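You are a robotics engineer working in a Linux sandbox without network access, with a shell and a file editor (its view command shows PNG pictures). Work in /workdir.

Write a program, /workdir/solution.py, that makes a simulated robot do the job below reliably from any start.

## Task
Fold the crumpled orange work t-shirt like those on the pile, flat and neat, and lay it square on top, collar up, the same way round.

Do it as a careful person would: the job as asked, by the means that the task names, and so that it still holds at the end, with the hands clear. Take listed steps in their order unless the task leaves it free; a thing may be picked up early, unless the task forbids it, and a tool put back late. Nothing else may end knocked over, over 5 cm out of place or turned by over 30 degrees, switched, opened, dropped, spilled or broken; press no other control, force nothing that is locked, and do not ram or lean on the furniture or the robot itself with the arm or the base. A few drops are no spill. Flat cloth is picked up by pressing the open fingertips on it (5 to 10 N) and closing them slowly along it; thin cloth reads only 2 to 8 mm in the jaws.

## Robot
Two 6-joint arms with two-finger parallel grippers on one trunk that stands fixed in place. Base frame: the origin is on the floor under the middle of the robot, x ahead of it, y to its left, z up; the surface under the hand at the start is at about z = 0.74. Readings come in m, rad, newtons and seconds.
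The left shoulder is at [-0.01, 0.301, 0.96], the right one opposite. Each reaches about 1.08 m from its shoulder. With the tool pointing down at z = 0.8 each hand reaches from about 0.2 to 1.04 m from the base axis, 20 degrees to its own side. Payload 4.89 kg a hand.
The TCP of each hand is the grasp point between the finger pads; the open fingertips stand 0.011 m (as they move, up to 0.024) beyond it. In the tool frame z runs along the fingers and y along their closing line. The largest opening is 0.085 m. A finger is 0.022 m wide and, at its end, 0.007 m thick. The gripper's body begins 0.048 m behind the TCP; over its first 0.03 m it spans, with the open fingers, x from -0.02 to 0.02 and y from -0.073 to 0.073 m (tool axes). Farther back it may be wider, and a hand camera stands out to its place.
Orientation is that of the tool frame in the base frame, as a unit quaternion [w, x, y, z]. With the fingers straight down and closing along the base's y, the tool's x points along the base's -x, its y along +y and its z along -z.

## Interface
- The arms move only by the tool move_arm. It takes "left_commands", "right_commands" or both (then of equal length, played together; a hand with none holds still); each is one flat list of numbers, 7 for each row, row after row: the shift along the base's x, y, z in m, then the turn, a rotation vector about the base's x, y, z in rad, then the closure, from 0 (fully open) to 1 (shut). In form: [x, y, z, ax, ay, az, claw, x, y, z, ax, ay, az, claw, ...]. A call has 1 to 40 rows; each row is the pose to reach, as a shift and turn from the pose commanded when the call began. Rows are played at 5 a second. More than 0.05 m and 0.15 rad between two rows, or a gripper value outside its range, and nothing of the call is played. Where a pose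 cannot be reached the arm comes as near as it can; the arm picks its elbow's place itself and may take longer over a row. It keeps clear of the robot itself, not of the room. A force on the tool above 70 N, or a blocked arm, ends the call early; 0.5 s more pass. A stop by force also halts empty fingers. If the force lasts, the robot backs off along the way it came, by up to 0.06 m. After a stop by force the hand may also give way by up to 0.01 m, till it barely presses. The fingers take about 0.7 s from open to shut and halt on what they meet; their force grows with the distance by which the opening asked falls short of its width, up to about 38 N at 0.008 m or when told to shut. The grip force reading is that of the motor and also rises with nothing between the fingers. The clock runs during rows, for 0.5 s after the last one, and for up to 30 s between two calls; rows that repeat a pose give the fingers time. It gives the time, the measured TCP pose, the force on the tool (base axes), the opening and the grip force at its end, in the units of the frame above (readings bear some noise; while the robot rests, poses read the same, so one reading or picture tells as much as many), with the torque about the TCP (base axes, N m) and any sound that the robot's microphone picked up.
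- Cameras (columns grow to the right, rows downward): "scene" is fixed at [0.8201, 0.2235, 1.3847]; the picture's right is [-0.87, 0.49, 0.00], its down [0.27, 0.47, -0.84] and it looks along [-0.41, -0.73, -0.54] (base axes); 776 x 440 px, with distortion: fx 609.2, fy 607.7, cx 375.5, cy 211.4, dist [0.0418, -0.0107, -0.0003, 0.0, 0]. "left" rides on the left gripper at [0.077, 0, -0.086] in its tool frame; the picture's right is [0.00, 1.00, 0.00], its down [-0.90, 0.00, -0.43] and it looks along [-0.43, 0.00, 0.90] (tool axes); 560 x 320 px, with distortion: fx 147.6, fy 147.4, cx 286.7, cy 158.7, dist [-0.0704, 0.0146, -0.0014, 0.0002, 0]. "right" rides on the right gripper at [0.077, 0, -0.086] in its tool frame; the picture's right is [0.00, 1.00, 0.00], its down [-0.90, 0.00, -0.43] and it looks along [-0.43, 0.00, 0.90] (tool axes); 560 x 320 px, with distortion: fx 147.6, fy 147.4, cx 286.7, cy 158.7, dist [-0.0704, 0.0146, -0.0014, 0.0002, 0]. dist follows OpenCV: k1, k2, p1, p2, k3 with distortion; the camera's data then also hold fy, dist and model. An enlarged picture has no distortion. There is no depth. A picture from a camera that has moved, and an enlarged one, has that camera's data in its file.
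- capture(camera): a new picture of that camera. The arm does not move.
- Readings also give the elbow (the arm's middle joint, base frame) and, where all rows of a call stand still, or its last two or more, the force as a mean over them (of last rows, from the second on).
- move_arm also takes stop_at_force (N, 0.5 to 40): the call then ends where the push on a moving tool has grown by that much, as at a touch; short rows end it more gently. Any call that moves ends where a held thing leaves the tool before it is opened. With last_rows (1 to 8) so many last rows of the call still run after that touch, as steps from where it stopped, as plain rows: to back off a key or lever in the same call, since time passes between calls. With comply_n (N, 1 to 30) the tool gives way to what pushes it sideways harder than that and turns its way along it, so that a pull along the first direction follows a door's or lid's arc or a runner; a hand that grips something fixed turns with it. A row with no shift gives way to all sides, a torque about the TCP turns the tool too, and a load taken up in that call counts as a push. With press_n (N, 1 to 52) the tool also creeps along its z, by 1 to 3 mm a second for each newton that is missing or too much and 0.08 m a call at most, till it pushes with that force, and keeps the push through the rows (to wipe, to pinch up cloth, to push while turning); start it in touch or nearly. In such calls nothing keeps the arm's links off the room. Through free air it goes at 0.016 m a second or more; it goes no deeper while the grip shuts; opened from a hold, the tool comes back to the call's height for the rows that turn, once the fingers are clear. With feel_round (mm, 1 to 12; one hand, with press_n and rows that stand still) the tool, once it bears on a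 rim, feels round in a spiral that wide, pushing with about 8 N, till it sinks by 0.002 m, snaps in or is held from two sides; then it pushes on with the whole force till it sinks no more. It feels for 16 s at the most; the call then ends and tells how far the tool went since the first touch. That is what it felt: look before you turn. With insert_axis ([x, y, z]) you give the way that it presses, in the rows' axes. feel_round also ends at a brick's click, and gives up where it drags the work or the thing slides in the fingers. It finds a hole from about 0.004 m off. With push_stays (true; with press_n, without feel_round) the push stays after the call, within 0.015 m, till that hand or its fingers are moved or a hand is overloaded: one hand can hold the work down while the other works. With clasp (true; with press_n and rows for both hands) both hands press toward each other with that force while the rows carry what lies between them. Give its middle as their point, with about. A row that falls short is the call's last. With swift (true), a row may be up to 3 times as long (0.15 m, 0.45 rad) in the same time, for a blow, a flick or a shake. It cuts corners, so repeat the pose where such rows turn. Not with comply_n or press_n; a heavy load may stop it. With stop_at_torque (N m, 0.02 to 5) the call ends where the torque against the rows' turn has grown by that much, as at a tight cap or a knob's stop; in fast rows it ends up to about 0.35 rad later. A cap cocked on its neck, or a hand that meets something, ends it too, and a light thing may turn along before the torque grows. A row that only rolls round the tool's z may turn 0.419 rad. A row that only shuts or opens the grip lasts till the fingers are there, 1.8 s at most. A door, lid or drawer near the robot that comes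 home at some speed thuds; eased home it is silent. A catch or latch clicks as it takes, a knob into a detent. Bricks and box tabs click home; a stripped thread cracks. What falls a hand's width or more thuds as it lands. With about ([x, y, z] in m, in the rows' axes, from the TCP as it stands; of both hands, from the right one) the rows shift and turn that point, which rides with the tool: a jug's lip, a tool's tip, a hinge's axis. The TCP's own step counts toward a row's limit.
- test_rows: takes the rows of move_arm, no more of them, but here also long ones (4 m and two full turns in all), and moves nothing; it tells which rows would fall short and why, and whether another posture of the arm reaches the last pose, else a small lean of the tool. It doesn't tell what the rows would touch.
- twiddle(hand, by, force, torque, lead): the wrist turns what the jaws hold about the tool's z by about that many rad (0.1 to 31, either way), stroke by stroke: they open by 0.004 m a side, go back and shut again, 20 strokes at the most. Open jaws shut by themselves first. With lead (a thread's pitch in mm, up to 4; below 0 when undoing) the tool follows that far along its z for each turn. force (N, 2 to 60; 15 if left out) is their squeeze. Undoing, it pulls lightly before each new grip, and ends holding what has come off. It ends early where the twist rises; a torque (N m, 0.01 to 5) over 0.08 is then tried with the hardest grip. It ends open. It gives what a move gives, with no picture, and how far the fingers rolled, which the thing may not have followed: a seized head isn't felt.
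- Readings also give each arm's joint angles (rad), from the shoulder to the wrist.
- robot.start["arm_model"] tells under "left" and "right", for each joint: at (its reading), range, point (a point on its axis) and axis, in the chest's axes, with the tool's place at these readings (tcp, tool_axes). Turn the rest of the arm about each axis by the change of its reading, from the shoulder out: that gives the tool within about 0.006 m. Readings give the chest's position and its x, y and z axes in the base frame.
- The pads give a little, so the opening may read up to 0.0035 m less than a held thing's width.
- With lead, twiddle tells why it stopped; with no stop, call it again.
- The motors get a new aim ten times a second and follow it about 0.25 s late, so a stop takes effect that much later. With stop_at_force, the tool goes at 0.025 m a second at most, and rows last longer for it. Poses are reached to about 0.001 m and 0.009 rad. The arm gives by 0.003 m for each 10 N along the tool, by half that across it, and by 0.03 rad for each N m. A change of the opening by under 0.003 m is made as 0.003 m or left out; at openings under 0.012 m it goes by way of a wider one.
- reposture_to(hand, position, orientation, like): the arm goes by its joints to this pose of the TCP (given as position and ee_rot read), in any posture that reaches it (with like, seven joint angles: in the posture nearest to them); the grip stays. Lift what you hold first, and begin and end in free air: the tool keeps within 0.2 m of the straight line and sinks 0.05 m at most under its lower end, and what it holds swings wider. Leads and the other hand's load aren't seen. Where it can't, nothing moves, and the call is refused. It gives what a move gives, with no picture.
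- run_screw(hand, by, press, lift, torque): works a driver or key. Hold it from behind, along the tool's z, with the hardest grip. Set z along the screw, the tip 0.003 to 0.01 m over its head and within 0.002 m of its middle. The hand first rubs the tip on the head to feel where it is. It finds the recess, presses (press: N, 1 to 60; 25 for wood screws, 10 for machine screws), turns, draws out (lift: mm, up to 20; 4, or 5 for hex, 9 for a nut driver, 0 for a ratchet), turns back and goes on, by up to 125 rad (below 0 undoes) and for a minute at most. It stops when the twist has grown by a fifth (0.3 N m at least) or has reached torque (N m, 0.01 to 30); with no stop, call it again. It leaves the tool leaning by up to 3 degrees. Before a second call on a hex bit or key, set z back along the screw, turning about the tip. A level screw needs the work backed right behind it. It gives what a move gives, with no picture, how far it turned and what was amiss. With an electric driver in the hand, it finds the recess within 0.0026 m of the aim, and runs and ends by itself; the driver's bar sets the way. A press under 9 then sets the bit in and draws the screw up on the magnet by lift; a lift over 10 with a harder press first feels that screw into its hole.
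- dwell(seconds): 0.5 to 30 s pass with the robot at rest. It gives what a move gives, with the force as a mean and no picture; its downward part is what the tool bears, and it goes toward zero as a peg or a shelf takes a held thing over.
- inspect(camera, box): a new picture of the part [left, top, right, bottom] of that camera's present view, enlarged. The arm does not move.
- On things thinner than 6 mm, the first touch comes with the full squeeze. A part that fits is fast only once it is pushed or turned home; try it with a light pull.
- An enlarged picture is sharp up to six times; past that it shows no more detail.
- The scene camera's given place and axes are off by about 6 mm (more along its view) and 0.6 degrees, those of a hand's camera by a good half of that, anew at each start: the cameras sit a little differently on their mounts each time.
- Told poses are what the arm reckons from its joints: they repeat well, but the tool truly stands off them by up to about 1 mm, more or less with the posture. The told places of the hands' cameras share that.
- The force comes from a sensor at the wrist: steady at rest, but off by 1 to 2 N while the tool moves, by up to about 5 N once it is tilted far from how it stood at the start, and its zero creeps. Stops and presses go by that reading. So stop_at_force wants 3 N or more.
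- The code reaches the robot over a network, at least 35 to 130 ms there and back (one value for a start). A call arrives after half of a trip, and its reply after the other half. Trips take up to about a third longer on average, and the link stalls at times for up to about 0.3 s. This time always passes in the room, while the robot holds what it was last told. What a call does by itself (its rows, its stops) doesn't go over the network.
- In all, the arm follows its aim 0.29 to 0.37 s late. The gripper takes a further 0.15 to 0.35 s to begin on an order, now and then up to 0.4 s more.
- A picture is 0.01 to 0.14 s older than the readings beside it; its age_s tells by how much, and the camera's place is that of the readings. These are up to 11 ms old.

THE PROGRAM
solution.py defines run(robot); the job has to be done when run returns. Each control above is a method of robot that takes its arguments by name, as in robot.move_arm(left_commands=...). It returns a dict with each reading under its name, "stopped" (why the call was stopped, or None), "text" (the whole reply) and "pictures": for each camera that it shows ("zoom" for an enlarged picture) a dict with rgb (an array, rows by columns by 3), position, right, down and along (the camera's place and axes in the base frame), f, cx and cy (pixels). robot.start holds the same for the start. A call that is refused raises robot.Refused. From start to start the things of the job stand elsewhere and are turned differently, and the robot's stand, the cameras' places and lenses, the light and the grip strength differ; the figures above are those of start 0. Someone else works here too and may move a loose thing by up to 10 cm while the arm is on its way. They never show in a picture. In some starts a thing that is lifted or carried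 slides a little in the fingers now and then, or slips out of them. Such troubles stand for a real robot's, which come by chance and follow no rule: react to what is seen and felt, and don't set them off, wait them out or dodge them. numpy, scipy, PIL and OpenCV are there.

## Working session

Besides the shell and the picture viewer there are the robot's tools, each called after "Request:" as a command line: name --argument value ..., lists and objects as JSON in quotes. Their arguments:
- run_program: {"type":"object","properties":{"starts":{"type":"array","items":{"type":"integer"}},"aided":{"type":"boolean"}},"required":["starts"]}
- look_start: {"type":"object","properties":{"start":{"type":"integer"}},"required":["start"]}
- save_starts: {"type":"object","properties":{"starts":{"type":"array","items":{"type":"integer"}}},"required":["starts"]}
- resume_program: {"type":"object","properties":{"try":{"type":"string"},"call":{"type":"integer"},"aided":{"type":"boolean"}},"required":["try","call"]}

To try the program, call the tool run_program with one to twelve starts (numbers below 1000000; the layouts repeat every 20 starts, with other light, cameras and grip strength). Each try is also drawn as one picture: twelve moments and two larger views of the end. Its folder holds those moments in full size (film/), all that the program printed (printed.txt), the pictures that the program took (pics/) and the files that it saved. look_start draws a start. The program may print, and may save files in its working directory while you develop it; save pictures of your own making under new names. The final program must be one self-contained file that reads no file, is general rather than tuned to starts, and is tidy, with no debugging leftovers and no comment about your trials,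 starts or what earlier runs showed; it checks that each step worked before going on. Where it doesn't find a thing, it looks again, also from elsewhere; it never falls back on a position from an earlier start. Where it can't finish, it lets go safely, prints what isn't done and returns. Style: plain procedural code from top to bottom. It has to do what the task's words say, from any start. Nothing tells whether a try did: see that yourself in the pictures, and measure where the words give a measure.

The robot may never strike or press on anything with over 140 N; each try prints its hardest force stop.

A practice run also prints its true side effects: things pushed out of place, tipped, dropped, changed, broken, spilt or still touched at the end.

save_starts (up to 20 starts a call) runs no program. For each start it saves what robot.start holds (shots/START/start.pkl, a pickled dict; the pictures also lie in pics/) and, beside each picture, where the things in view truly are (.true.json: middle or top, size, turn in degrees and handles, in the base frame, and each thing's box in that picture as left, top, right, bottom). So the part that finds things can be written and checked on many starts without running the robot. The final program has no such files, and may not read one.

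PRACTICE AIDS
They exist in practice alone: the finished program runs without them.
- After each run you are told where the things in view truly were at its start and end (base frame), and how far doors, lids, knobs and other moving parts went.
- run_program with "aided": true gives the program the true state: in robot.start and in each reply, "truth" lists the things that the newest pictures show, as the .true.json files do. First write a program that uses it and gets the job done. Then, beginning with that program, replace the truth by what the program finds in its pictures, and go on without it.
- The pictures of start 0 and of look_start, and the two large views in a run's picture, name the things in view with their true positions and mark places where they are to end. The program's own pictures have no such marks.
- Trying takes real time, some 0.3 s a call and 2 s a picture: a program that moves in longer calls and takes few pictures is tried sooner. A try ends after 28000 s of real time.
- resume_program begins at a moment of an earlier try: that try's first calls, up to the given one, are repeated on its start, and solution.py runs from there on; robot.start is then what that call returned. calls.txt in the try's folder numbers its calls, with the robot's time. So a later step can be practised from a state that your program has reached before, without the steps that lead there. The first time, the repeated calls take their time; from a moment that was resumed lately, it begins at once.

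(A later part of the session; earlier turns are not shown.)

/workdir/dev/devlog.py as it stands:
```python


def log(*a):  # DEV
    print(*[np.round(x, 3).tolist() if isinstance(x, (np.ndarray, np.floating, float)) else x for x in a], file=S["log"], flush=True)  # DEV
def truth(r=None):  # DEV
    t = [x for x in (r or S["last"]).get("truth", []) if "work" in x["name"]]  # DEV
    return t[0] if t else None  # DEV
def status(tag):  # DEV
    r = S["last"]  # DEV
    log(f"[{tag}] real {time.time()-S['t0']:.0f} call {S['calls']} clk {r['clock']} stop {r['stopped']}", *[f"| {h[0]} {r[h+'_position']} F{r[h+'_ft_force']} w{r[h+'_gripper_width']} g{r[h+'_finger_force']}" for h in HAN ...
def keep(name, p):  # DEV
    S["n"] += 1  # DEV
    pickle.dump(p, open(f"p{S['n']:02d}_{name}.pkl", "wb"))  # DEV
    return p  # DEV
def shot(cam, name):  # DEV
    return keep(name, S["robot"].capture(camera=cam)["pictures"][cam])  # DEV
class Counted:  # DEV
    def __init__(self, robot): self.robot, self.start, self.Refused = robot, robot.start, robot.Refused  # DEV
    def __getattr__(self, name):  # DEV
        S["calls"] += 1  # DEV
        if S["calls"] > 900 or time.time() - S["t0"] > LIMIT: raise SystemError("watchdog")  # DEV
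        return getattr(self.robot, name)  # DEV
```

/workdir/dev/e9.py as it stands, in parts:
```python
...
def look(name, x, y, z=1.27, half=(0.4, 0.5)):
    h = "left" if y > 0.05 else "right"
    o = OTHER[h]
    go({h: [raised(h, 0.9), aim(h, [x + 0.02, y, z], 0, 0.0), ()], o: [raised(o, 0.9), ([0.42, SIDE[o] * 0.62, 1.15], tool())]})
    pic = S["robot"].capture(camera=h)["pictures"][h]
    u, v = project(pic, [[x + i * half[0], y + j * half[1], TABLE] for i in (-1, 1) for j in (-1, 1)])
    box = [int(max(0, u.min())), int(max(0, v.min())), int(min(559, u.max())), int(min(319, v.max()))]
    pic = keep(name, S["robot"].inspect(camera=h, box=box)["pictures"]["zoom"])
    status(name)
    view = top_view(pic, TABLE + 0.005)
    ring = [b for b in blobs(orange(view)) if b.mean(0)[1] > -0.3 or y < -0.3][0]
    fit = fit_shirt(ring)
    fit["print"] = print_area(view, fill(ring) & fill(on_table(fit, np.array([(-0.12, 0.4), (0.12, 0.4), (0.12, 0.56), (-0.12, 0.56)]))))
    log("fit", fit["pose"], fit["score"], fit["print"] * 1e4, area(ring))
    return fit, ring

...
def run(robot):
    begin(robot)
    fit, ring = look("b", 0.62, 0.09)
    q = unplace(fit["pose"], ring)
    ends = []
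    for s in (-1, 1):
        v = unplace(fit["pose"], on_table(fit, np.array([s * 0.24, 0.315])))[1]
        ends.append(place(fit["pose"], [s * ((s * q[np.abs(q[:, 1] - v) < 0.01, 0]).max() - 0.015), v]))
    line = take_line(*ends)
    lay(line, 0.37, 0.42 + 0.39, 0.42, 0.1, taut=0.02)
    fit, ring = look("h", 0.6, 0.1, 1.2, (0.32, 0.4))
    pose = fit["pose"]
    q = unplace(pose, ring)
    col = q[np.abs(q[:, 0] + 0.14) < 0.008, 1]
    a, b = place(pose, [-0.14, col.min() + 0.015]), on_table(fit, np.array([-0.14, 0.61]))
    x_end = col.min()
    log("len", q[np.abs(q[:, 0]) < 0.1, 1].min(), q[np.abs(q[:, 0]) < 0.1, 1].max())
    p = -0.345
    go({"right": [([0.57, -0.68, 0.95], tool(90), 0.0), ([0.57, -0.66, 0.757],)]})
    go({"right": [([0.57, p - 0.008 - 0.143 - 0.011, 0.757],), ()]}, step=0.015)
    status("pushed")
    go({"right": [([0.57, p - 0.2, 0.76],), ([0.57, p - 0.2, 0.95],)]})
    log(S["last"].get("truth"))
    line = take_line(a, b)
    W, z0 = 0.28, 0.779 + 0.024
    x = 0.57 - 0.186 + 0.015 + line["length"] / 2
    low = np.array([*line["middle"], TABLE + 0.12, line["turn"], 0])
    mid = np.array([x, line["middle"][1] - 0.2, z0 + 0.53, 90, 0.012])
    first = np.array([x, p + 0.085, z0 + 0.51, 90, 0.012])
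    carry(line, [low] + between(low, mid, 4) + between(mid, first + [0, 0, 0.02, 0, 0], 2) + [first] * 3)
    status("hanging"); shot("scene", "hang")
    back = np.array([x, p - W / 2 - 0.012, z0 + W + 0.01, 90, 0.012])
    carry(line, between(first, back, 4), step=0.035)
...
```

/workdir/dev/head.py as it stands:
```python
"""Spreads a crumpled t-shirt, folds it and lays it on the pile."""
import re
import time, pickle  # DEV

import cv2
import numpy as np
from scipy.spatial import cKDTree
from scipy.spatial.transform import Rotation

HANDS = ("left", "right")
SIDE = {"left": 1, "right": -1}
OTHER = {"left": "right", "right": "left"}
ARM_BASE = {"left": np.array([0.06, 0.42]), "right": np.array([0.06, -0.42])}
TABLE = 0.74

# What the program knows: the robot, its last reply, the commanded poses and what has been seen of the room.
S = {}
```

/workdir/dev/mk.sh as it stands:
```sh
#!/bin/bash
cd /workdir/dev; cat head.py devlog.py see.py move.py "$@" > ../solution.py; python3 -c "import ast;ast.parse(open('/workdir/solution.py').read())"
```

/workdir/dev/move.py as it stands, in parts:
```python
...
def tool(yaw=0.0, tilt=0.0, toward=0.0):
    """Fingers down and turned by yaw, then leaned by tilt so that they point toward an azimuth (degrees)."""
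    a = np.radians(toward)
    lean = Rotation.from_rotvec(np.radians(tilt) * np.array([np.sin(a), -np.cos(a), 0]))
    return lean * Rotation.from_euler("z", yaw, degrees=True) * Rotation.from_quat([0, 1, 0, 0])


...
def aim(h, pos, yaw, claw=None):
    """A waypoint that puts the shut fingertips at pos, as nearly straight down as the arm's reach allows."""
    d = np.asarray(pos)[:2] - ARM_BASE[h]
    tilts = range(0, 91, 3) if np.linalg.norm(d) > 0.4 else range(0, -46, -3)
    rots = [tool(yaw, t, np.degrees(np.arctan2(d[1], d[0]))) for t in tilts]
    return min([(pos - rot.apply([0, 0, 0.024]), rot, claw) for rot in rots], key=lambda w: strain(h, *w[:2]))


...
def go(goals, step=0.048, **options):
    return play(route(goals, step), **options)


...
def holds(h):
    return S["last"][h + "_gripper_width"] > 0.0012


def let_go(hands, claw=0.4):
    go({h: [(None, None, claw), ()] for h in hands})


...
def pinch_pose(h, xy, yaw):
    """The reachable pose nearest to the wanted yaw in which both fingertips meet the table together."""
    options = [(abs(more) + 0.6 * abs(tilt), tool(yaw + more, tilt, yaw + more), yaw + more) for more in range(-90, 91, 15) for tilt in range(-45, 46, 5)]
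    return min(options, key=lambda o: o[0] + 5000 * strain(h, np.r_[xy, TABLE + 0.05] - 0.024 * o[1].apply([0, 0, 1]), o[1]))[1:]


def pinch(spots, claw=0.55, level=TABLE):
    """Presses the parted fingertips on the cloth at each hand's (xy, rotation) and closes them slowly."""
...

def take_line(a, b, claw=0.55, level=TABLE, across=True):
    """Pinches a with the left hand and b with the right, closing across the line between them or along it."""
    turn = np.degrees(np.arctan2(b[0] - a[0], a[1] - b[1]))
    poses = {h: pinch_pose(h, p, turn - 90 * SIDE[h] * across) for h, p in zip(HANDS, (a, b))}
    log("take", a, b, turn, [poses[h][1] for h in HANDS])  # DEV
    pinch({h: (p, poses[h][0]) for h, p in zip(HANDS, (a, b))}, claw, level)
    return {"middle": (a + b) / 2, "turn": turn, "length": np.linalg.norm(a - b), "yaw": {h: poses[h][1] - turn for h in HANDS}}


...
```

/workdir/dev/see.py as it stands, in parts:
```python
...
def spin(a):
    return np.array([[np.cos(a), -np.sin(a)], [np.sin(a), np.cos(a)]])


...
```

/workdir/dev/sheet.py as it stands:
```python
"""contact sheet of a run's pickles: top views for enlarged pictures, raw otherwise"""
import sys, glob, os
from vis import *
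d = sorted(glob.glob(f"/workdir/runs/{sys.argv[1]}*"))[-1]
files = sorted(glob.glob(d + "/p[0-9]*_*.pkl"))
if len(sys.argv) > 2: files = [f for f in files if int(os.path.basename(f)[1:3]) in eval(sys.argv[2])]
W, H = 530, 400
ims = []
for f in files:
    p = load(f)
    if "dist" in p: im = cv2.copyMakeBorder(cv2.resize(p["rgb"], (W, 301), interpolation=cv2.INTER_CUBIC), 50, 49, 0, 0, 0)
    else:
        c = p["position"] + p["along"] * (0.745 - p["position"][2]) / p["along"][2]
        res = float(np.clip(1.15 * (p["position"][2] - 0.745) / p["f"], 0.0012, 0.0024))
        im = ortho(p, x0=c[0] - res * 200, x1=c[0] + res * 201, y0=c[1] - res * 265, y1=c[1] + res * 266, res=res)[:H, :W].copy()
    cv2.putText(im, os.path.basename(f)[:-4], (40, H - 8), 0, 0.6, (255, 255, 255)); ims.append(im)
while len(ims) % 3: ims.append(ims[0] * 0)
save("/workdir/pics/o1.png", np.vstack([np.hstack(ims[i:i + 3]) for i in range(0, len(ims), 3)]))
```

```bash
cd /workdir/dev; python3 - <<'E'
s=open('move.py').read()
a=s.index('def take_line('); 
s=s[:a]+'''def take_line(a, b, claw=0.55, level=TABLE, flip=""):
    """Pinches a with the left hand and b with the right, closing across the line between them."""
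    turn = np.degrees(np.arctan2(b[0] - a[0], a[1] - b[1]))
    poses = {h: pinch_pose(h, p, turn - 90 * SIDE[h] * (-1 if h == flip else 1)) for h, p in zip(HANDS, (a, b))}
    log("take", a, b, turn, np.array([poses[h][1] for h in HANDS]))  # DEV
    pinch({h: (p, poses[h][0]) for h, p in zip(HANDS, (a, b))}, claw, level)
    return {"middle": (a + b) / 2, "turn": turn, "length": np.linalg.norm(a - b), "yaw": {h: poses[h][1] - turn for h in HANDS}}


def carry(line, stations, step=0.048):
    """Moves the held line through stations of (x, y, height, turn in degrees, added length)."""
    ways = {h: [] for h in HANDS}
    for x, y, z, turn, more in stations:
        for h in HANDS:
            xy = [x, y] + spin(np.radians(turn)) @ [0, SIDE[h] * (line["length"] + more) / 2]
            ways[h].append(aim(h, np.r_[xy, z], line["yaw"][h] + turn, 1.0))
    go(ways, step)
    return all(holds(h) for h in HANDS)


def between(a, b, count):
    return list(np.linspace(a, b, count + 1)[1:])


def lay(line, drop, x_from, x_to, y, taut):
    """Lifts the held cloth till it hangs free, then draws it from x_from to x_to while it sinks onto the table."""
    high = TABLE + drop + 0.01
    low = np.array([*line["middle"], TABLE + 0.1, line["turn"], 0])
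    up = np.array([np.clip(x_from, 0.5, 0.75), y, high + 0.03, 0, taut])
    first = np.array([x_from, y, high, 0, taut])
    carry(line, [low] + between(low, up, 4) + between(up, first + [0, 0, 0.02, 0, 0], 2) + [first] * 3)
    status("hanging")  # DEV
    last = np.array([x_to - 0.025 * np.sign(x_to - x_from), y, TABLE + 0.025, 0, taut])
    held = carry(line, between(first, last, 5) + [(x_to, y, TABLE + 0.013, 0, 0)] * 2)
    status("down")  # DEV
    let_go(HANDS)
    return held
'''
open('move.py','w').write(s)
s=open('e9.py').read()
s=s.replace("0.42, 0.1, taut=0.02)","0.42, 0.22, taut=0.02)").replace('look("h", 0.6, 0.1,','look("h", 0.6, 0.22,').replace("p = -0.345","p = -0.25")
s=s.replace("line = take_line(a, b)","line = take_line(b, a, flip='left')").replace(", 90, ",", -90, ").replace("0.779 + 0.024","0.779").replace('    log(S["last"].get("truth"))\n','')
s=s.replace("b.mean(0)[1] > -0.3 or y < -0.3]","b.mean(0)[1] > -0.3 or y < -0.2]")
s=s.replace('''    line = take_line(b, a''','''    go({"right": [([0.42, 0.0, 1.0], tool())]})
    line = take_line(b, a''')
open('e11.py','w').write(s)
E
./mk.sh e11.py
```

```text
(no output)
```

Request:
resume_program --try "runs/010_start11" --call 49 --aided true

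```text
start 11: the program ran to its end; ended at 215 s after 32 calls; force stops 0; side effects: shirt pile was pushed out of place; picture: runs/014_start11/film.png
truly, at the start (base frame, m): orange work t-shirt middle [0.579, -0.058, 0.781], its own corners (two of the hem, then the upper outer ends) [[0.441, -0.021, 0.742], [0.578, -0.039, 0.741], [0.497, -0.139, 0.743], [0.506, 0.018, 0.741]], the middle of its top edge [0.719, -0.06, 0.749], 13% lying open; folded orange t-shirt middle [0.57, -0.474, 0.769], turned -89.0 degrees; folded orange t-shirt middle [0.576, -0.482, 0.749], turned -91.0 degrees
truly, at the end (base frame, m): orange work t-shirt middle [0.529, -0.244, 0.794], its own corners (two of the hem, then the upper outer ends) [[0.671, -0.185, 0.781], [0.588, -0.209, 0.781], [0.577, -0.22, 0.78], [0.607, -0.284, 0.787]], the middle of its top edge [0.724, -0.238, 0.781], 30% lying open; folded orange t-shirt middle [0.567, -0.256, 0.769], turned -87.0 degrees; folded orange t-shirt middle [0.572, -0.258, 0.749], turned -90.0 degrees
```

```bash
cd /workdir/dev; cut -c1-200 ../runs/014_start11/log.txt | head -30; python3 sheet.py 014 "range(2,9)"
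```

```text
[b] real 3 call 4 clk 131.4 stop None | l [0.6392, 0.0902, 1.2946] F[0.5, -0.2, -0.1] w0.0847 g0.0 | r [0.4202, -0.6198, 1.15] F[-0.4, -0.4, -0.7] w0.0514 g0.1
fit [0.678, 0.386, 3.188] 2.006 8.32 0.311
take [0.891, 0.075] [0.475, 0.06] -87.944 [-177.944, 2.056]
[pre] real 11 call 6 clk 139.9 stop None | l [0.8896, 0.0747, 0.7697] F[-0.2, -0.4, 0.7] w0.0381 g0.2 | r [0.4749, 0.0606, 0.7682] F[0.4, -0.2, 0.3] w0.0352 g0.1
[pinched] real 55 call 7 clk 149.0 stop None | l [0.8909, 0.0746, 0.7683] F[-0.1, -0.9, 6.9] w0.007 g5.8 | r [0.4751, 0.0605, 0.7661] F[-0.4, -0.2, 7.0] w0.0037 g30.5
[hanging] real 78 call 8 clk 153.8 stop None | l [0.809, 0.4382, 1.1391] F[-0.4, -0.7, -0.1] w0.0044 g35.3 | r [0.8043, -0.0015, 1.1401] F[-0.3, 0.2, -1.3] w0.0037 g30.0
[down] real 100 call 9 clk 157.9 stop None | l [0.42, 0.429, 0.7743] F[2.3, 0.1, 6.0] w0.0044 g34.4 | r [0.4202, 0.0107, 0.7742] F[0.4, -0.9, 1.1] w0.0037 g30.1
[h] real 118 call 13 clk 165.3 stop None | l [0.6193, 0.2199, 1.2191] F[-0.4, -0.1, 0.0] w0.0851 g0.1 | r [0.419, -0.6207, 1.1463] F[-0.9, -0.3, 0.0] w0.0511 g0.0
fit [0.088, 0.211, 4.773] 1.212 25.36 0.164
len 0.31 0.672
[pushed] real 124 call 15 clk 174.5 stop None | l [0.6194, 0.2199, 1.2189] F[-0.5, -0.1, 0.3] w0.0851 g0.1 | r [0.5691, -0.4118, 0.7536] F[-0.9, -1.7, 1.0] w0.0851 g0.1
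take [0.691, 0.397] [0.415, 0.371] -84.636 [5.364, 5.364]
[pre] real 130 call 19 clk 183.8 stop None | l [0.6905, 0.3972, 0.7672] F[-1.2, -0.4, 8.7] w0.0385 g1.2 | r [0.4149, 0.3712, 0.7669] F[-1.6, -0.8, 5.2] w0.0389 g0.5
[pinched] real 179 call 20 clk 191.9 stop None | l [0.6911, 0.3973, 0.7688] F[0.3, 0.2, 7.2] w0.0081 g3.8 | r [0.4147, 0.3711, 0.7681] F[-0.9, 0.4, 6.9] w0.0041 g28.3
[hanging] real 211 call 21 clk 197.9 stop None | l [0.6716, -0.1562, 1.3059] F[-0.2, -0.8, -1.0] w0.0037 g29.4 | r [0.3924, -0.165, 1.3082] F[-0.5, -0.1, -1.5] w0.0037 g27.7
[half] real 232 call 23 clk 201.2 stop None | l [0.6708, -0.3888, 1.0836] F[0.3, -0.9, -1.2] w0.0037 g29.0 | r [0.3923, -0.4026, 1.0893] F[0.6, 0.0, -1.3] w0.0037 g27.1
[down] real 260 call 25 clk 205.7 stop None | l [0.6751, -0.1104, 0.8255] F[0.1, -0.8, 0.3] w0.0037 g27.9 | r [0.3982, -0.1106, 0.8241] F[-0.3, -1.1, 0.5] w0.0037 g26.8
[f] real 281 call 31 clk 214.1 stop None | l [0.4188, 0.6202, 1.1468] F[0.1, -0.5, 0.5] w0.0507 g0.0 | r [0.5892, -0.2497, 1.1696] F[-0.9, -0.3, -0.6] w0.0851 g0.1
fit [0.08, -0.256, 4.721] 0.865 28.4 0.123
```

View /workdir/pics/o1.png

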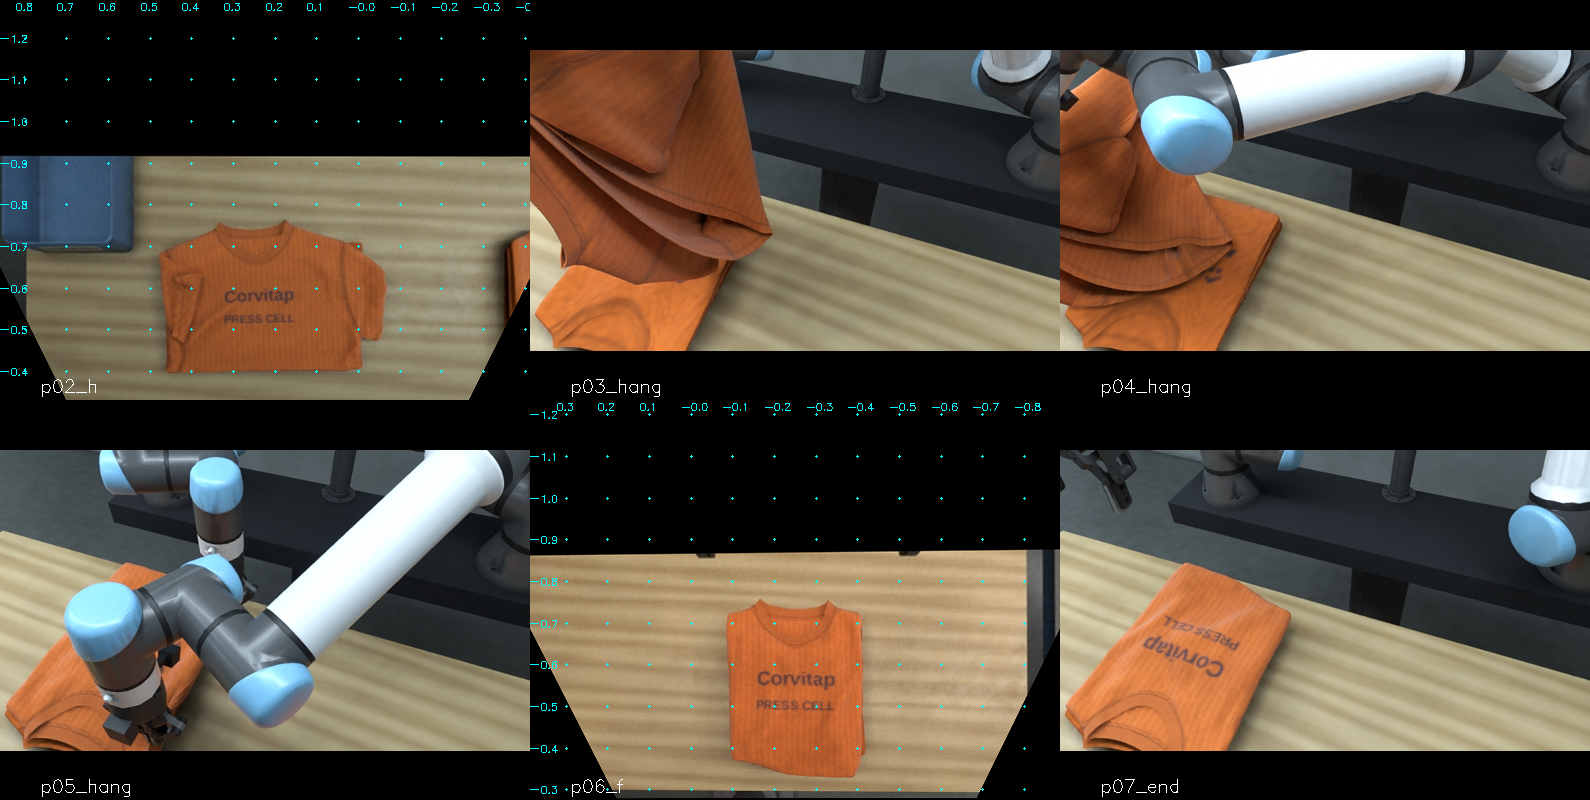

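```bash
cd /workdir; ls; ls dev runs; cat dev/head.py dev/devlog.py dev/see.py
```

```text
dev
pics
runs
shots
solution.py
start0
dev:
devlog.py
e1.py
e10.py
e11.py
e2.py
e3.py
e4.py
e5.py
e6.py
e7.py
e8.py
e9.py
head.py
lib0.py
mk.sh
move.py
see.py
see_old.py
sheet.py
show.py
t_fit.py
vis.py

runs:
002_start1
003_start2
004_start11
004_start16
004_start2
005_start11
005_start14
005_start16
005_start17
005_start18
005_start2
006_start11
007_start11
008_start11
009_start11
010_start11
011_start11
012_start11
013_start11
014_start11
"""Spreads a crumpled t-shirt, folds it and lays it on the pile."""
import re
import time, pickle  # DEV

import cv2
import numpy as np
from scipy.spatial import cKDTree
from scipy.spatial.transform import Rotation

HANDS = ("left", "right")
SIDE = {"left": 1, "right": -1}
OTHER = {"left": "right", "right": "left"}
ARM_BASE = {"left": np.array([0.06, 0.42]), "right": np.array([0.06, -0.42])}
TABLE = 0.74

# What the program knows: the robot, its last reply, the commanded poses and what has been seen of the room.
S = {}


def log(*a):  # DEV
    print(*[np.round(x, 3).tolist() if isinstance(x, (np.ndarray, np.floating, float)) else x for x in a], file=S["log"], flush=True)  # DEV
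def truth(r=None):  # DEV
    t = [x for x in (r or S["last"]).get("truth", []) if "work" in x["name"]]  # DEV
    return t[0] if t else None  # DEV
def status(tag):  # DEV
    r = S["last"]  # DEV
    log(f"[{tag}] real {time.time()-S['t0']:.0f} call {S['calls']} clk {r['clock']} stop {r['stopped']}", *[f"| {h[0]} {r[h+'_position']} F{r[h+'_ft_force']} w{r[h+'_gripper_width']} g{r[h+'_finger_force']}" for h in HANDS])  # DEV
def keep(name, p):  # DEV
    S["n"] += 1  # DEV
    pickle.dump(p, open(f"p{S['n']:02d}_{name}.pkl", "wb"))  # DEV
    return p  # DEV
def shot(cam, name):  # DEV
    return keep(name, S["robot"].capture(camera=cam)["pictures"][cam])  # DEV
class Counted:  # DEV
    def __init__(self, robot): self.robot, self.start, self.Refused = robot, robot.start, robot.Refused  # DEV
    def __getattr__(self, name):  # DEV
        S["calls"] += 1  # DEV
        if S["calls"] > 900 or time.time() - S["t0"] > LIMIT: raise SystemError("watchdog")  # DEV
        return getattr(self.robot, name)  # DEV

# ---------------------------------------------------------------- seeing

RES = 0.002
X_TOP, Y_LEFT, ROWS, COLS = 1.3, 1.3, 600, 1300


def spin(a):
    return np.array([[np.cos(a), -np.sin(a)], [np.sin(a), np.cos(a)]])


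def place(pose, uv):
    return np.asarray(uv, float) @ spin(pose[2]).T + pose[:2]


def unplace(pose, xy):
    return (np.asarray(xy, float) - pose[:2]) @ spin(pose[2])


def project(pic, points):
    d = np.asarray(points, float) - pic["position"]
    depth = np.maximum(d @ pic["along"], 1e-3)
    x, y = d @ pic["right"] / depth, d @ pic["down"] / depth
    r2 = x * x + y * y
    ok = (depth > 0.01) & (r2 < 6)
    if "dist" in pic:
        k1, k2, p1, p2, k3 = pic["dist"]
        r2 = np.minimum(r2, 6)
        g = 1 + k1 * r2 + k2 * r2 ** 2 + k3 * r2 ** 3
        x, y = x * g + 2 * p1 * x * y + p2 * (r2 + 2 * x * x), y * g + p1 * (r2 + 2 * y * y) + 2 * p2 * x * y
    return np.where(ok, pic["f"] * x + pic["cx"], -999), np.where(ok, pic.get("fy", pic["f"]) * y + pic["cy"], -999)


def to_cell(xy):
    xy = np.asarray(xy, float)
    return np.stack([(Y_LEFT - xy[..., 1]) / RES, (X_TOP - xy[..., 0]) / RES], -1)


def to_world(cell):
    cell = np.asarray(cell, float)
    return np.stack([X_TOP - cell[..., 1] * RES, Y_LEFT - cell[..., 0] * RES], -1)


GRID = to_world(np.stack(np.meshgrid(np.arange(COLS), np.arange(ROWS)), -1))


def top_view(pic, z):
    """The picture as a map of the level z, seen from straight above."""
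    u, v = project(pic, np.dstack([GRID, np.full((ROWS, COLS), z)]))
    return cv2.remap(np.ascontiguousarray(pic["rgb"]), u.astype(np.float32), v.astype(np.float32), cv2.INTER_LINEAR).astype(np.float32)


def orange(view):
    """Where the map shows orange cloth; the edge is put half way between its colour and that of the wood."""
    r, g, b = cv2.split(cv2.GaussianBlur(view, (0, 0), 0.8) + 1)
    red = (r - g) / (r + g)
    sure = (red > 0.24) & (r > 2 * b) & (r > 30)
    near = cv2.dilate(sure.astype(np.uint8), np.ones((9, 9), np.uint8)) > 0
    around = (cv2.dilate(sure.astype(np.uint8), np.ones((41, 41), np.uint8)) > 0) & ~near & (r > 60) & (r > b)
    if sure.sum() < 200 or around.sum() < 200:
        return sure
    return near & (r > 30) & (red > min(0.26, (np.median(red[sure]) + np.median(red[around])) / 2))


def blobs(mask, least=0.004):
    """Outlines of the mask's patches in the base frame, the largest first."""
    mask = cv2.morphologyEx(mask.astype(np.uint8), cv2.MORPH_CLOSE, np.ones((3, 3), np.uint8))
    found = [to_world(c[:, 0]) for c in cv2.findContours(mask, cv2.RETR_EXTERNAL, cv2.CHAIN_APPROX_NONE)[0]]
    return sorted([c for c in found if area(c) > least], key=lambda c: -area(c))


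def area(ring):
    return cv2.contourArea(np.asarray(ring, np.float32))


def fill(ring):
    return cv2.fillPoly(np.zeros((ROWS, COLS), np.uint8), [np.round(to_cell(ring)).astype(np.int32)], 1) > 0


def resample(ring, step):
    ring = np.vstack([ring, ring[:1]])
    s = np.r_[0, np.cumsum(np.linalg.norm(np.diff(ring, axis=0), axis=1))]
    t = np.arange(0, s[-1], step)
    return np.c_[np.interp(t, s, ring[:, 0]), np.interp(t, s, ring[:, 1])]


def outward(ring):
    d = np.roll(ring, -1, 0) - np.roll(ring, 1, 0)
    turn = np.sum(ring[:, 0] * np.roll(ring[:, 1], -1) - ring[:, 1] * np.roll(ring[:, 0], -1))
    return np.sign(turn) * np.c_[d[:, 1], -d[:, 0]] / np.maximum(np.linalg.norm(d, axis=1), 1e-9)[:, None]


# The shirt's cut: u runs across it from the middle, v from the hem to the collar.
HALF_CUT = [(0.24, 0), (0.24, 0.39), (0.287, 0.382), (0.358, 0.51), (0.195, 0.612), (0.084, 0.662), (0.069, 0.678), (0.04, 0.661)]
STEP = 0.007
CUT = resample(np.array(HALF_CUT + [(0, 0.655)] + [(-u, v) for u, v in HALF_CUT[::-1]]), STEP)
CUT_OUT = outward(CUT)
CUT_WORTH = np.where(CUT[:, 1] > 0.65, 3.0, np.where(CUT[:, 1] > 0.375, 1.0, 0.6))
KNOTS = np.array([(u, v) for u in np.arange(-0.36, 0.37, 0.12) for v in np.arange(0, 0.73, 0.12) if abs(u) < 0.3 or 0.3 < v < 0.65])


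def bends(uv):
    """The ways in which the cloth may give at these points of the cut, each at its usual size."""
    uv = np.atleast_2d(uv)
    bumps = np.exp(-np.sum((uv[:, None] - KNOTS) ** 2, -1) / (2 * 0.11 ** 2))
    return np.c_[0.008 * bumps, 0.03 * uv[:, 0], 0.03 * (uv[:, 1] - 0.35)]


CUT_BENDS = bends(CUT)


def on_table(fit, uv):
    """Where a point of the cut lies."""
    return place(fit["pose"], uv + (bends(uv) @ fit["bend"]).reshape(np.shape(uv)))


def snug(pose, pts, normals):
    """Lays the cut, slightly bent, along an outline, and scores how much of it is met."""
    count = CUT_BENDS.shape[1]
    bend = np.zeros((count, 2))
    for width in np.repeat([0.03, 0.02, 0.014, 0.01, 0.007], 3):
        q, qn = unplace(pose, pts), normals @ spin(pose[2])
        cut = CUT + CUT_BENDS @ bend
        out = outward(cut)
        i = cKDTree(np.c_[cut, 0.02 * out]).query(np.c_[q, 0.02 * qn])[1]
        n, gap = out[i], q - cut[i]
        off = np.sum(gap * n, 1)
        dist = np.hypot(off, np.maximum(0, np.linalg.norm(gap, axis=1) - STEP))
        met = np.exp(-0.5 * (dist / width) ** 2) * np.clip(np.sum(qn * n, 1), 0, 1) ** 4
        w = met * CUT_WORTH[i] / (0.004 + 0.6 * width) ** 2
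        J = np.c_[n, q[:, 0] * n[:, 1] - q[:, 1] * n[:, 0], CUT_BENDS[i] * n[:, :1], CUT_BENDS[i] * n[:, 1:]]
        stiff = np.r_[1e3, 1e3, 1e2, np.ones(2 * count)]
        step = np.linalg.solve(J.T @ (J * w[:, None]) + np.diag(stiff), J.T @ (w * off) - np.r_[0, 0, 0, bend.T.ravel()])
        pose = np.r_[place(pose, step[:2]), pose[2] + step[2]]
        bend = bend + step[3:].reshape(2, -1).T
    dist, j = cKDTree(cut).query(q)
    beyond = (np.sum((q - cut[j]) * out[j], 1) > 0) * np.clip(dist / 0.03 - 0.5, 0, 1)
    score = STEP * np.sum(met * CUT_WORTH[i] - beyond) - 0.008 * np.sum(bend ** 2)
    shown = cKDTree(np.c_[q, 0.012 * qn]).query(np.c_[cut, 0.012 * out])[0] < 0.012
    return {"pose": pose, "bend": bend, "score": score, "shown": shown}


def fit_shirt(ring):
    """The place of the cut that explains most of an outline: its edges vote, and the best guesses are refined."""
    pts = resample(ring, STEP)
    normals, middle, cell = outward(pts), pts.mean(0), 0.012
    guesses = []
    for a in np.radians(np.arange(0, 360, 6)):
        i, j = np.nonzero(normals @ spin(a) @ CUT_OUT.T > 0.93)
        shift = pts[i] - middle - (CUT[j] - [0, 0.35]) @ spin(a).T
        votes = np.histogram2d(*shift.T, bins=60, range=[[-30 * cell, 30 * cell]] * 2, weights=CUT_WORTH[j])[0]
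        votes = cv2.GaussianBlur(votes, (0, 0), 1.3)
        at = np.unravel_index(votes.argmax(), votes.shape)
        guesses.append((votes.max(), np.r_[middle + (np.array(at) - 29.5) * cell - spin(a) @ [0, 0.35], a]))
    fits = [snug(pose, pts, normals) for _, pose in sorted(guesses, key=lambda g: -g[0])[:20]]
    return max(fits, key=lambda f: f["score"])


def shown(fit, u_from, u_to, v_from, v_to):
    """The share of this stretch of the cut's edge that the outline shows."""
    u, v = CUT.T
    return fit["shown"][(u >= min(u_from, u_to)) & (u <= max(u_from, u_to)) & (v >= v_from) & (v <= v_to)].mean()


def print_area(view, chest):
    """The area of dark lettering within an outline."""
    inside = cv2.erode(chest.astype(np.uint8), np.ones((7, 7), np.uint8)) > 0
    if inside.sum() < 100:
        return 0.0
    r, _, b = (view[inside] + 1).T
    return RES ** 2 * np.sum((r < 0.85 * np.median(r)) & (b / r > 1.5 * np.median(b / r)))
```

```bash
cd /workdir; cat dev/move.py; cat dev/mk.sh
```

```text
# ---------------------------------------------------------------- moving

def begin(robot):
    S.update(log=open("log.txt", "w"), t0=time.time(), n=0, calls=0); robot = Counted(robot)  # DEV
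    S.update(robot=robot, last=robot.dwell(seconds=0.5), pos={}, rot={}, claw={})
    for h in HANDS:
        adopt_pose(h)
        S["claw"][h] = float(np.clip(1 - S["last"][h + "_gripper_width"] / 0.085, 0, 1))
        if S["claw"][h] > 0.85: S["claw"][h] = 1.0  # DEV


def adopt_pose(h):
    w, x, y, z = S["last"][h + "_ee_rot"]
    S["pos"][h], S["rot"][h] = np.array(S["last"][h + "_position"], float), Rotation.from_quat([x, y, z, w])


def tool(yaw=0.0, tilt=0.0, toward=0.0):
    """Fingers down and turned by yaw, then leaned by tilt so that they point toward an azimuth (degrees)."""
    a = np.radians(toward)
    lean = Rotation.from_rotvec(np.radians(tilt) * np.array([np.sin(a), -np.cos(a), 0]))
    return lean * Rotation.from_euler("z", yaw, degrees=True) * Rotation.from_quat([0, 1, 0, 0])


def strain(h, pos, rot):
    """By how much the wrist is too far from its shoulder, or too near it, for this pose."""
    along = rot.apply([0, 0, 1])
    wrist = np.asarray(pos) - 0.242 * along
    d = wrist[:2] - ARM_BASE[h]
    r = max(np.linalg.norm(d), 0.14)
    a = np.arctan2(d[1], d[0]) + SIDE[h] * np.arcsin(0.134 / r)
    link = np.cross(along, [-np.sin(a), np.cos(a), 0])
    link /= max(np.linalg.norm(link), 1e-6)
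    span = np.hypot(np.sqrt(r * r - 0.134 ** 2) - 0.1 * (link[0] * np.cos(a) + link[1] * np.sin(a)), wrist[2] - 0.1 * link[2] - 0.96)
    return max(0, span - 0.795, 0.34 - np.hypot(r, max(0, wrist[2] - 1.15)))


def aim(h, pos, yaw, claw=None):
    """A waypoint that puts the shut fingertips at pos, as nearly straight down as the arm's reach allows."""
    d = np.asarray(pos)[:2] - ARM_BASE[h]
    tilts = range(0, 91, 3) if np.linalg.norm(d) > 0.4 else range(0, -46, -3)
    rots = [tool(yaw, t, np.degrees(np.arctan2(d[1], d[0]))) for t in tilts]
    return min([(pos - rot.apply([0, 0, 0.024]), rot, claw) for rot in rots], key=lambda w: strain(h, *w[:2]))


def play(paths, **options):
    """Plays a list of (position, rotation, closure) for each hand; a row that falls short is passed over."""
    count, done = len(next(iter(paths.values()))), 0
    while done < count:
        lead = route({h: [path[done]] for h, path in paths.items()})
        rows = {h: (lead[h] + path[done + 1:])[:40] for h, path in paths.items()}
        commands = {h + "_commands": [float(v) for pos, rot, claw in rows[h] for v in (*(pos - S["pos"][h]), *(rot * S["rot"][h].inv()).as_rotvec(), claw)] for h in rows}
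        reply = S["last"] = S["robot"].move_arm(**commands, **options)
        short = [int(row) for key in reply if "out of reach" in key for row in re.findall(r"row (\d+)", str(reply[key]))]
        for key in reply:  # DEV
            if "reach" in key or "sound" in key: log("    !", key[:12], str(reply[key])[:120], [np.round(reply[h + "_position"], 3).tolist() for h in paths])  # DEV
        for h in paths:
            played = min([len(rows[h])] + short)
            S["pos"][h], S["rot"][h], S["claw"][h] = rows[h][played - 1]
            if short or reply["stopped"] or "press_n" in options:
                adopt_pose(h)
        if reply["stopped"]:
            log("    ! stopped", reply["stopped"])  # DEV
            return False
        done += max(1, played + 1 - len(lead[h]))
    return not short


def route(goals, step=0.048):
    """Rows along waypoints (position, rotation, closure), equally many for each hand; None keeps a value."""
    here = {h: (S["pos"][h], S["rot"][h], S["claw"][h]) for h in goals}
    paths = {h: [] for h in goals}
    for k in range(max(len(way) for way in goals.values())):
        there, turn, count = {}, {}, 1
        for h, way in goals.items():
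            asked = (list(way[k] if k < len(way) else ()) + [None] * 3)[:3]
            there[h] = [old if new is None else new for old, new in zip(here[h], asked)]
            there[h][0] = np.array(there[h][0], float)
            turn[h] = (there[h][1] * here[h][1].inv()).as_rotvec()
            count = max(count, int(np.ceil(max(np.linalg.norm(there[h][0] - here[h][0]) / step, np.linalg.norm(turn[h]) / 0.14) - 1e-6)))
        for h in goals:
            (p0, r0, c0), (p1, _, c1) = here[h], there[h]
            paths[h] += [(p0 + (p1 - p0) * f, Rotation.from_rotvec(turn[h] * f) * r0, float(np.clip(c0 + (c1 - c0) * f, 0, 1))) for f in np.arange(1, count + 1) / count]
        here = there
    return paths


def go(goals, step=0.048, **options):
    return play(route(goals, step), **options)


def raised(h, z):
    """A waypoint straight above the hand, at least at the height z."""
    return (np.r_[S["pos"][h][:2], max(z, S["pos"][h][2])],)


def holds(h):
    return S["last"][h + "_gripper_width"] > 0.0012


def let_go(hands, claw=0.4):
    go({h: [(None, None, claw), ()] for h in hands})


def fingertips(claw):
    """How far the fingertips stand beyond the TCP at this closure."""
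    s = (0.0425 * (1 - claw) - 0.0048) / 0.05715
    return 0.024 - 0.05715 * (1 - np.sqrt(1 - s * s))


def pinch_pose(h, xy, yaw):
    """The reachable pose nearest to the wanted yaw in which both fingertips meet the table together."""
    options = [(abs(more) + 0.6 * abs(tilt), tool(yaw + more, tilt, yaw + more), yaw + more) for more in range(-90, 91, 15) for tilt in range(-45, 46, 5)]
    return min(options, key=lambda o: o[0] + 5000 * strain(h, np.r_[xy, TABLE + 0.05] - 0.024 * o[1].apply([0, 0, 1]), o[1]))[1:]


def pinch(spots, claw=0.55, level=TABLE):
    """Presses the parted fingertips on the cloth at each hand's (xy, rotation) and closes them slowly."""
    def over(h, up):
        xy, rot = spots[h]
        return np.r_[xy, level + up + 0.011 * abs(rot.apply([1, 0, 0])[2])] - fingertips(claw) * rot.apply([0, 0, 1])

    go({h: [raised(h, 0.92), (over(h, 0.13) - 0.03 * rot.apply([0, 0, 1]) * [1, 1, 0], rot, claw), (over(h, 0.04),)] for h, (_, rot) in spots.items()})
    go({h: [(over(h, 0.006),)] for h in spots}, step=0.02)
    status("pre")  # DEV
    play({h: [(S["pos"][h], S["rot"][h], c) for c in [claw, *np.linspace(claw, 1, 6), 1.0]] for h in spots}, press_n=7)
    status("pinched")  # DEV
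    return all(holds(h) for h in spots)


def take_line(a, b, claw=0.55, level=TABLE, flip=""):
    """Pinches a with the left hand and b with the right, closing across the line between them."""
    turn = np.degrees(np.arctan2(b[0] - a[0], a[1] - b[1]))
    poses = {h: pinch_pose(h, p, turn - 90 * SIDE[h] * (-1 if h == flip else 1)) for h, p in zip(HANDS, (a, b))}
    log("take", a, b, turn, np.array([poses[h][1] for h in HANDS]))  # DEV
    pinch({h: (p, poses[h][0]) for h, p in zip(HANDS, (a, b))}, claw, level)
    return {"middle": (a + b) / 2, "turn": turn, "length": np.linalg.norm(a - b), "yaw": {h: poses[h][1] - turn for h in HANDS}}


def carry(line, stations, step=0.048):
    """Moves the held line through stations of (x, y, height, turn in degrees, added length)."""
    ways = {h: [] for h in HANDS}
    for x, y, z, turn, more in stations:
        for h in HANDS:
            xy = [x, y] + spin(np.radians(turn)) @ [0, SIDE[h] * (line["length"] + more) / 2]
            ways[h].append(aim(h, np.r_[xy, z], line["yaw"][h] + turn, 1.0))
    go(ways, step)
    return all(holds(h) for h in HANDS)


def between(a, b, count):
    return list(np.linspace(a, b, count + 1)[1:])


def lay(line, drop, x_from, x_to, y, taut):
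    """Lifts the held cloth till it hangs free, then draws it from x_from to x_to while it sinks onto the table."""
    high = TABLE + drop + 0.01
    low = np.array([*line["middle"], TABLE + 0.1, line["turn"], 0])
    up = np.array([np.clip(x_from, 0.5, 0.75), y, high + 0.03, 0, taut])
    first = np.array([x_from, y, high, 0, taut])
    carry(line, [low] + between(low, up, 4) + between(up, first + [0, 0, 0.02, 0, 0], 2) + [first] * 3)
    status("hanging")  # DEV
    last = np.array([x_to - 0.025 * np.sign(x_to - x_from), y, TABLE + 0.025, 0, taut])
    held = carry(line, between(first, last, 5) + [(x_to, y, TABLE + 0.013, 0, 0)] * 2)
    status("down")  # DEV
    let_go(HANDS)
    return held
#!/bin/bash
cd /workdir/dev; cat head.py devlog.py see.py move.py "$@" > ../solution.py; python3 -c "import ast;ast.parse(open('/workdir/solution.py').read())"
```

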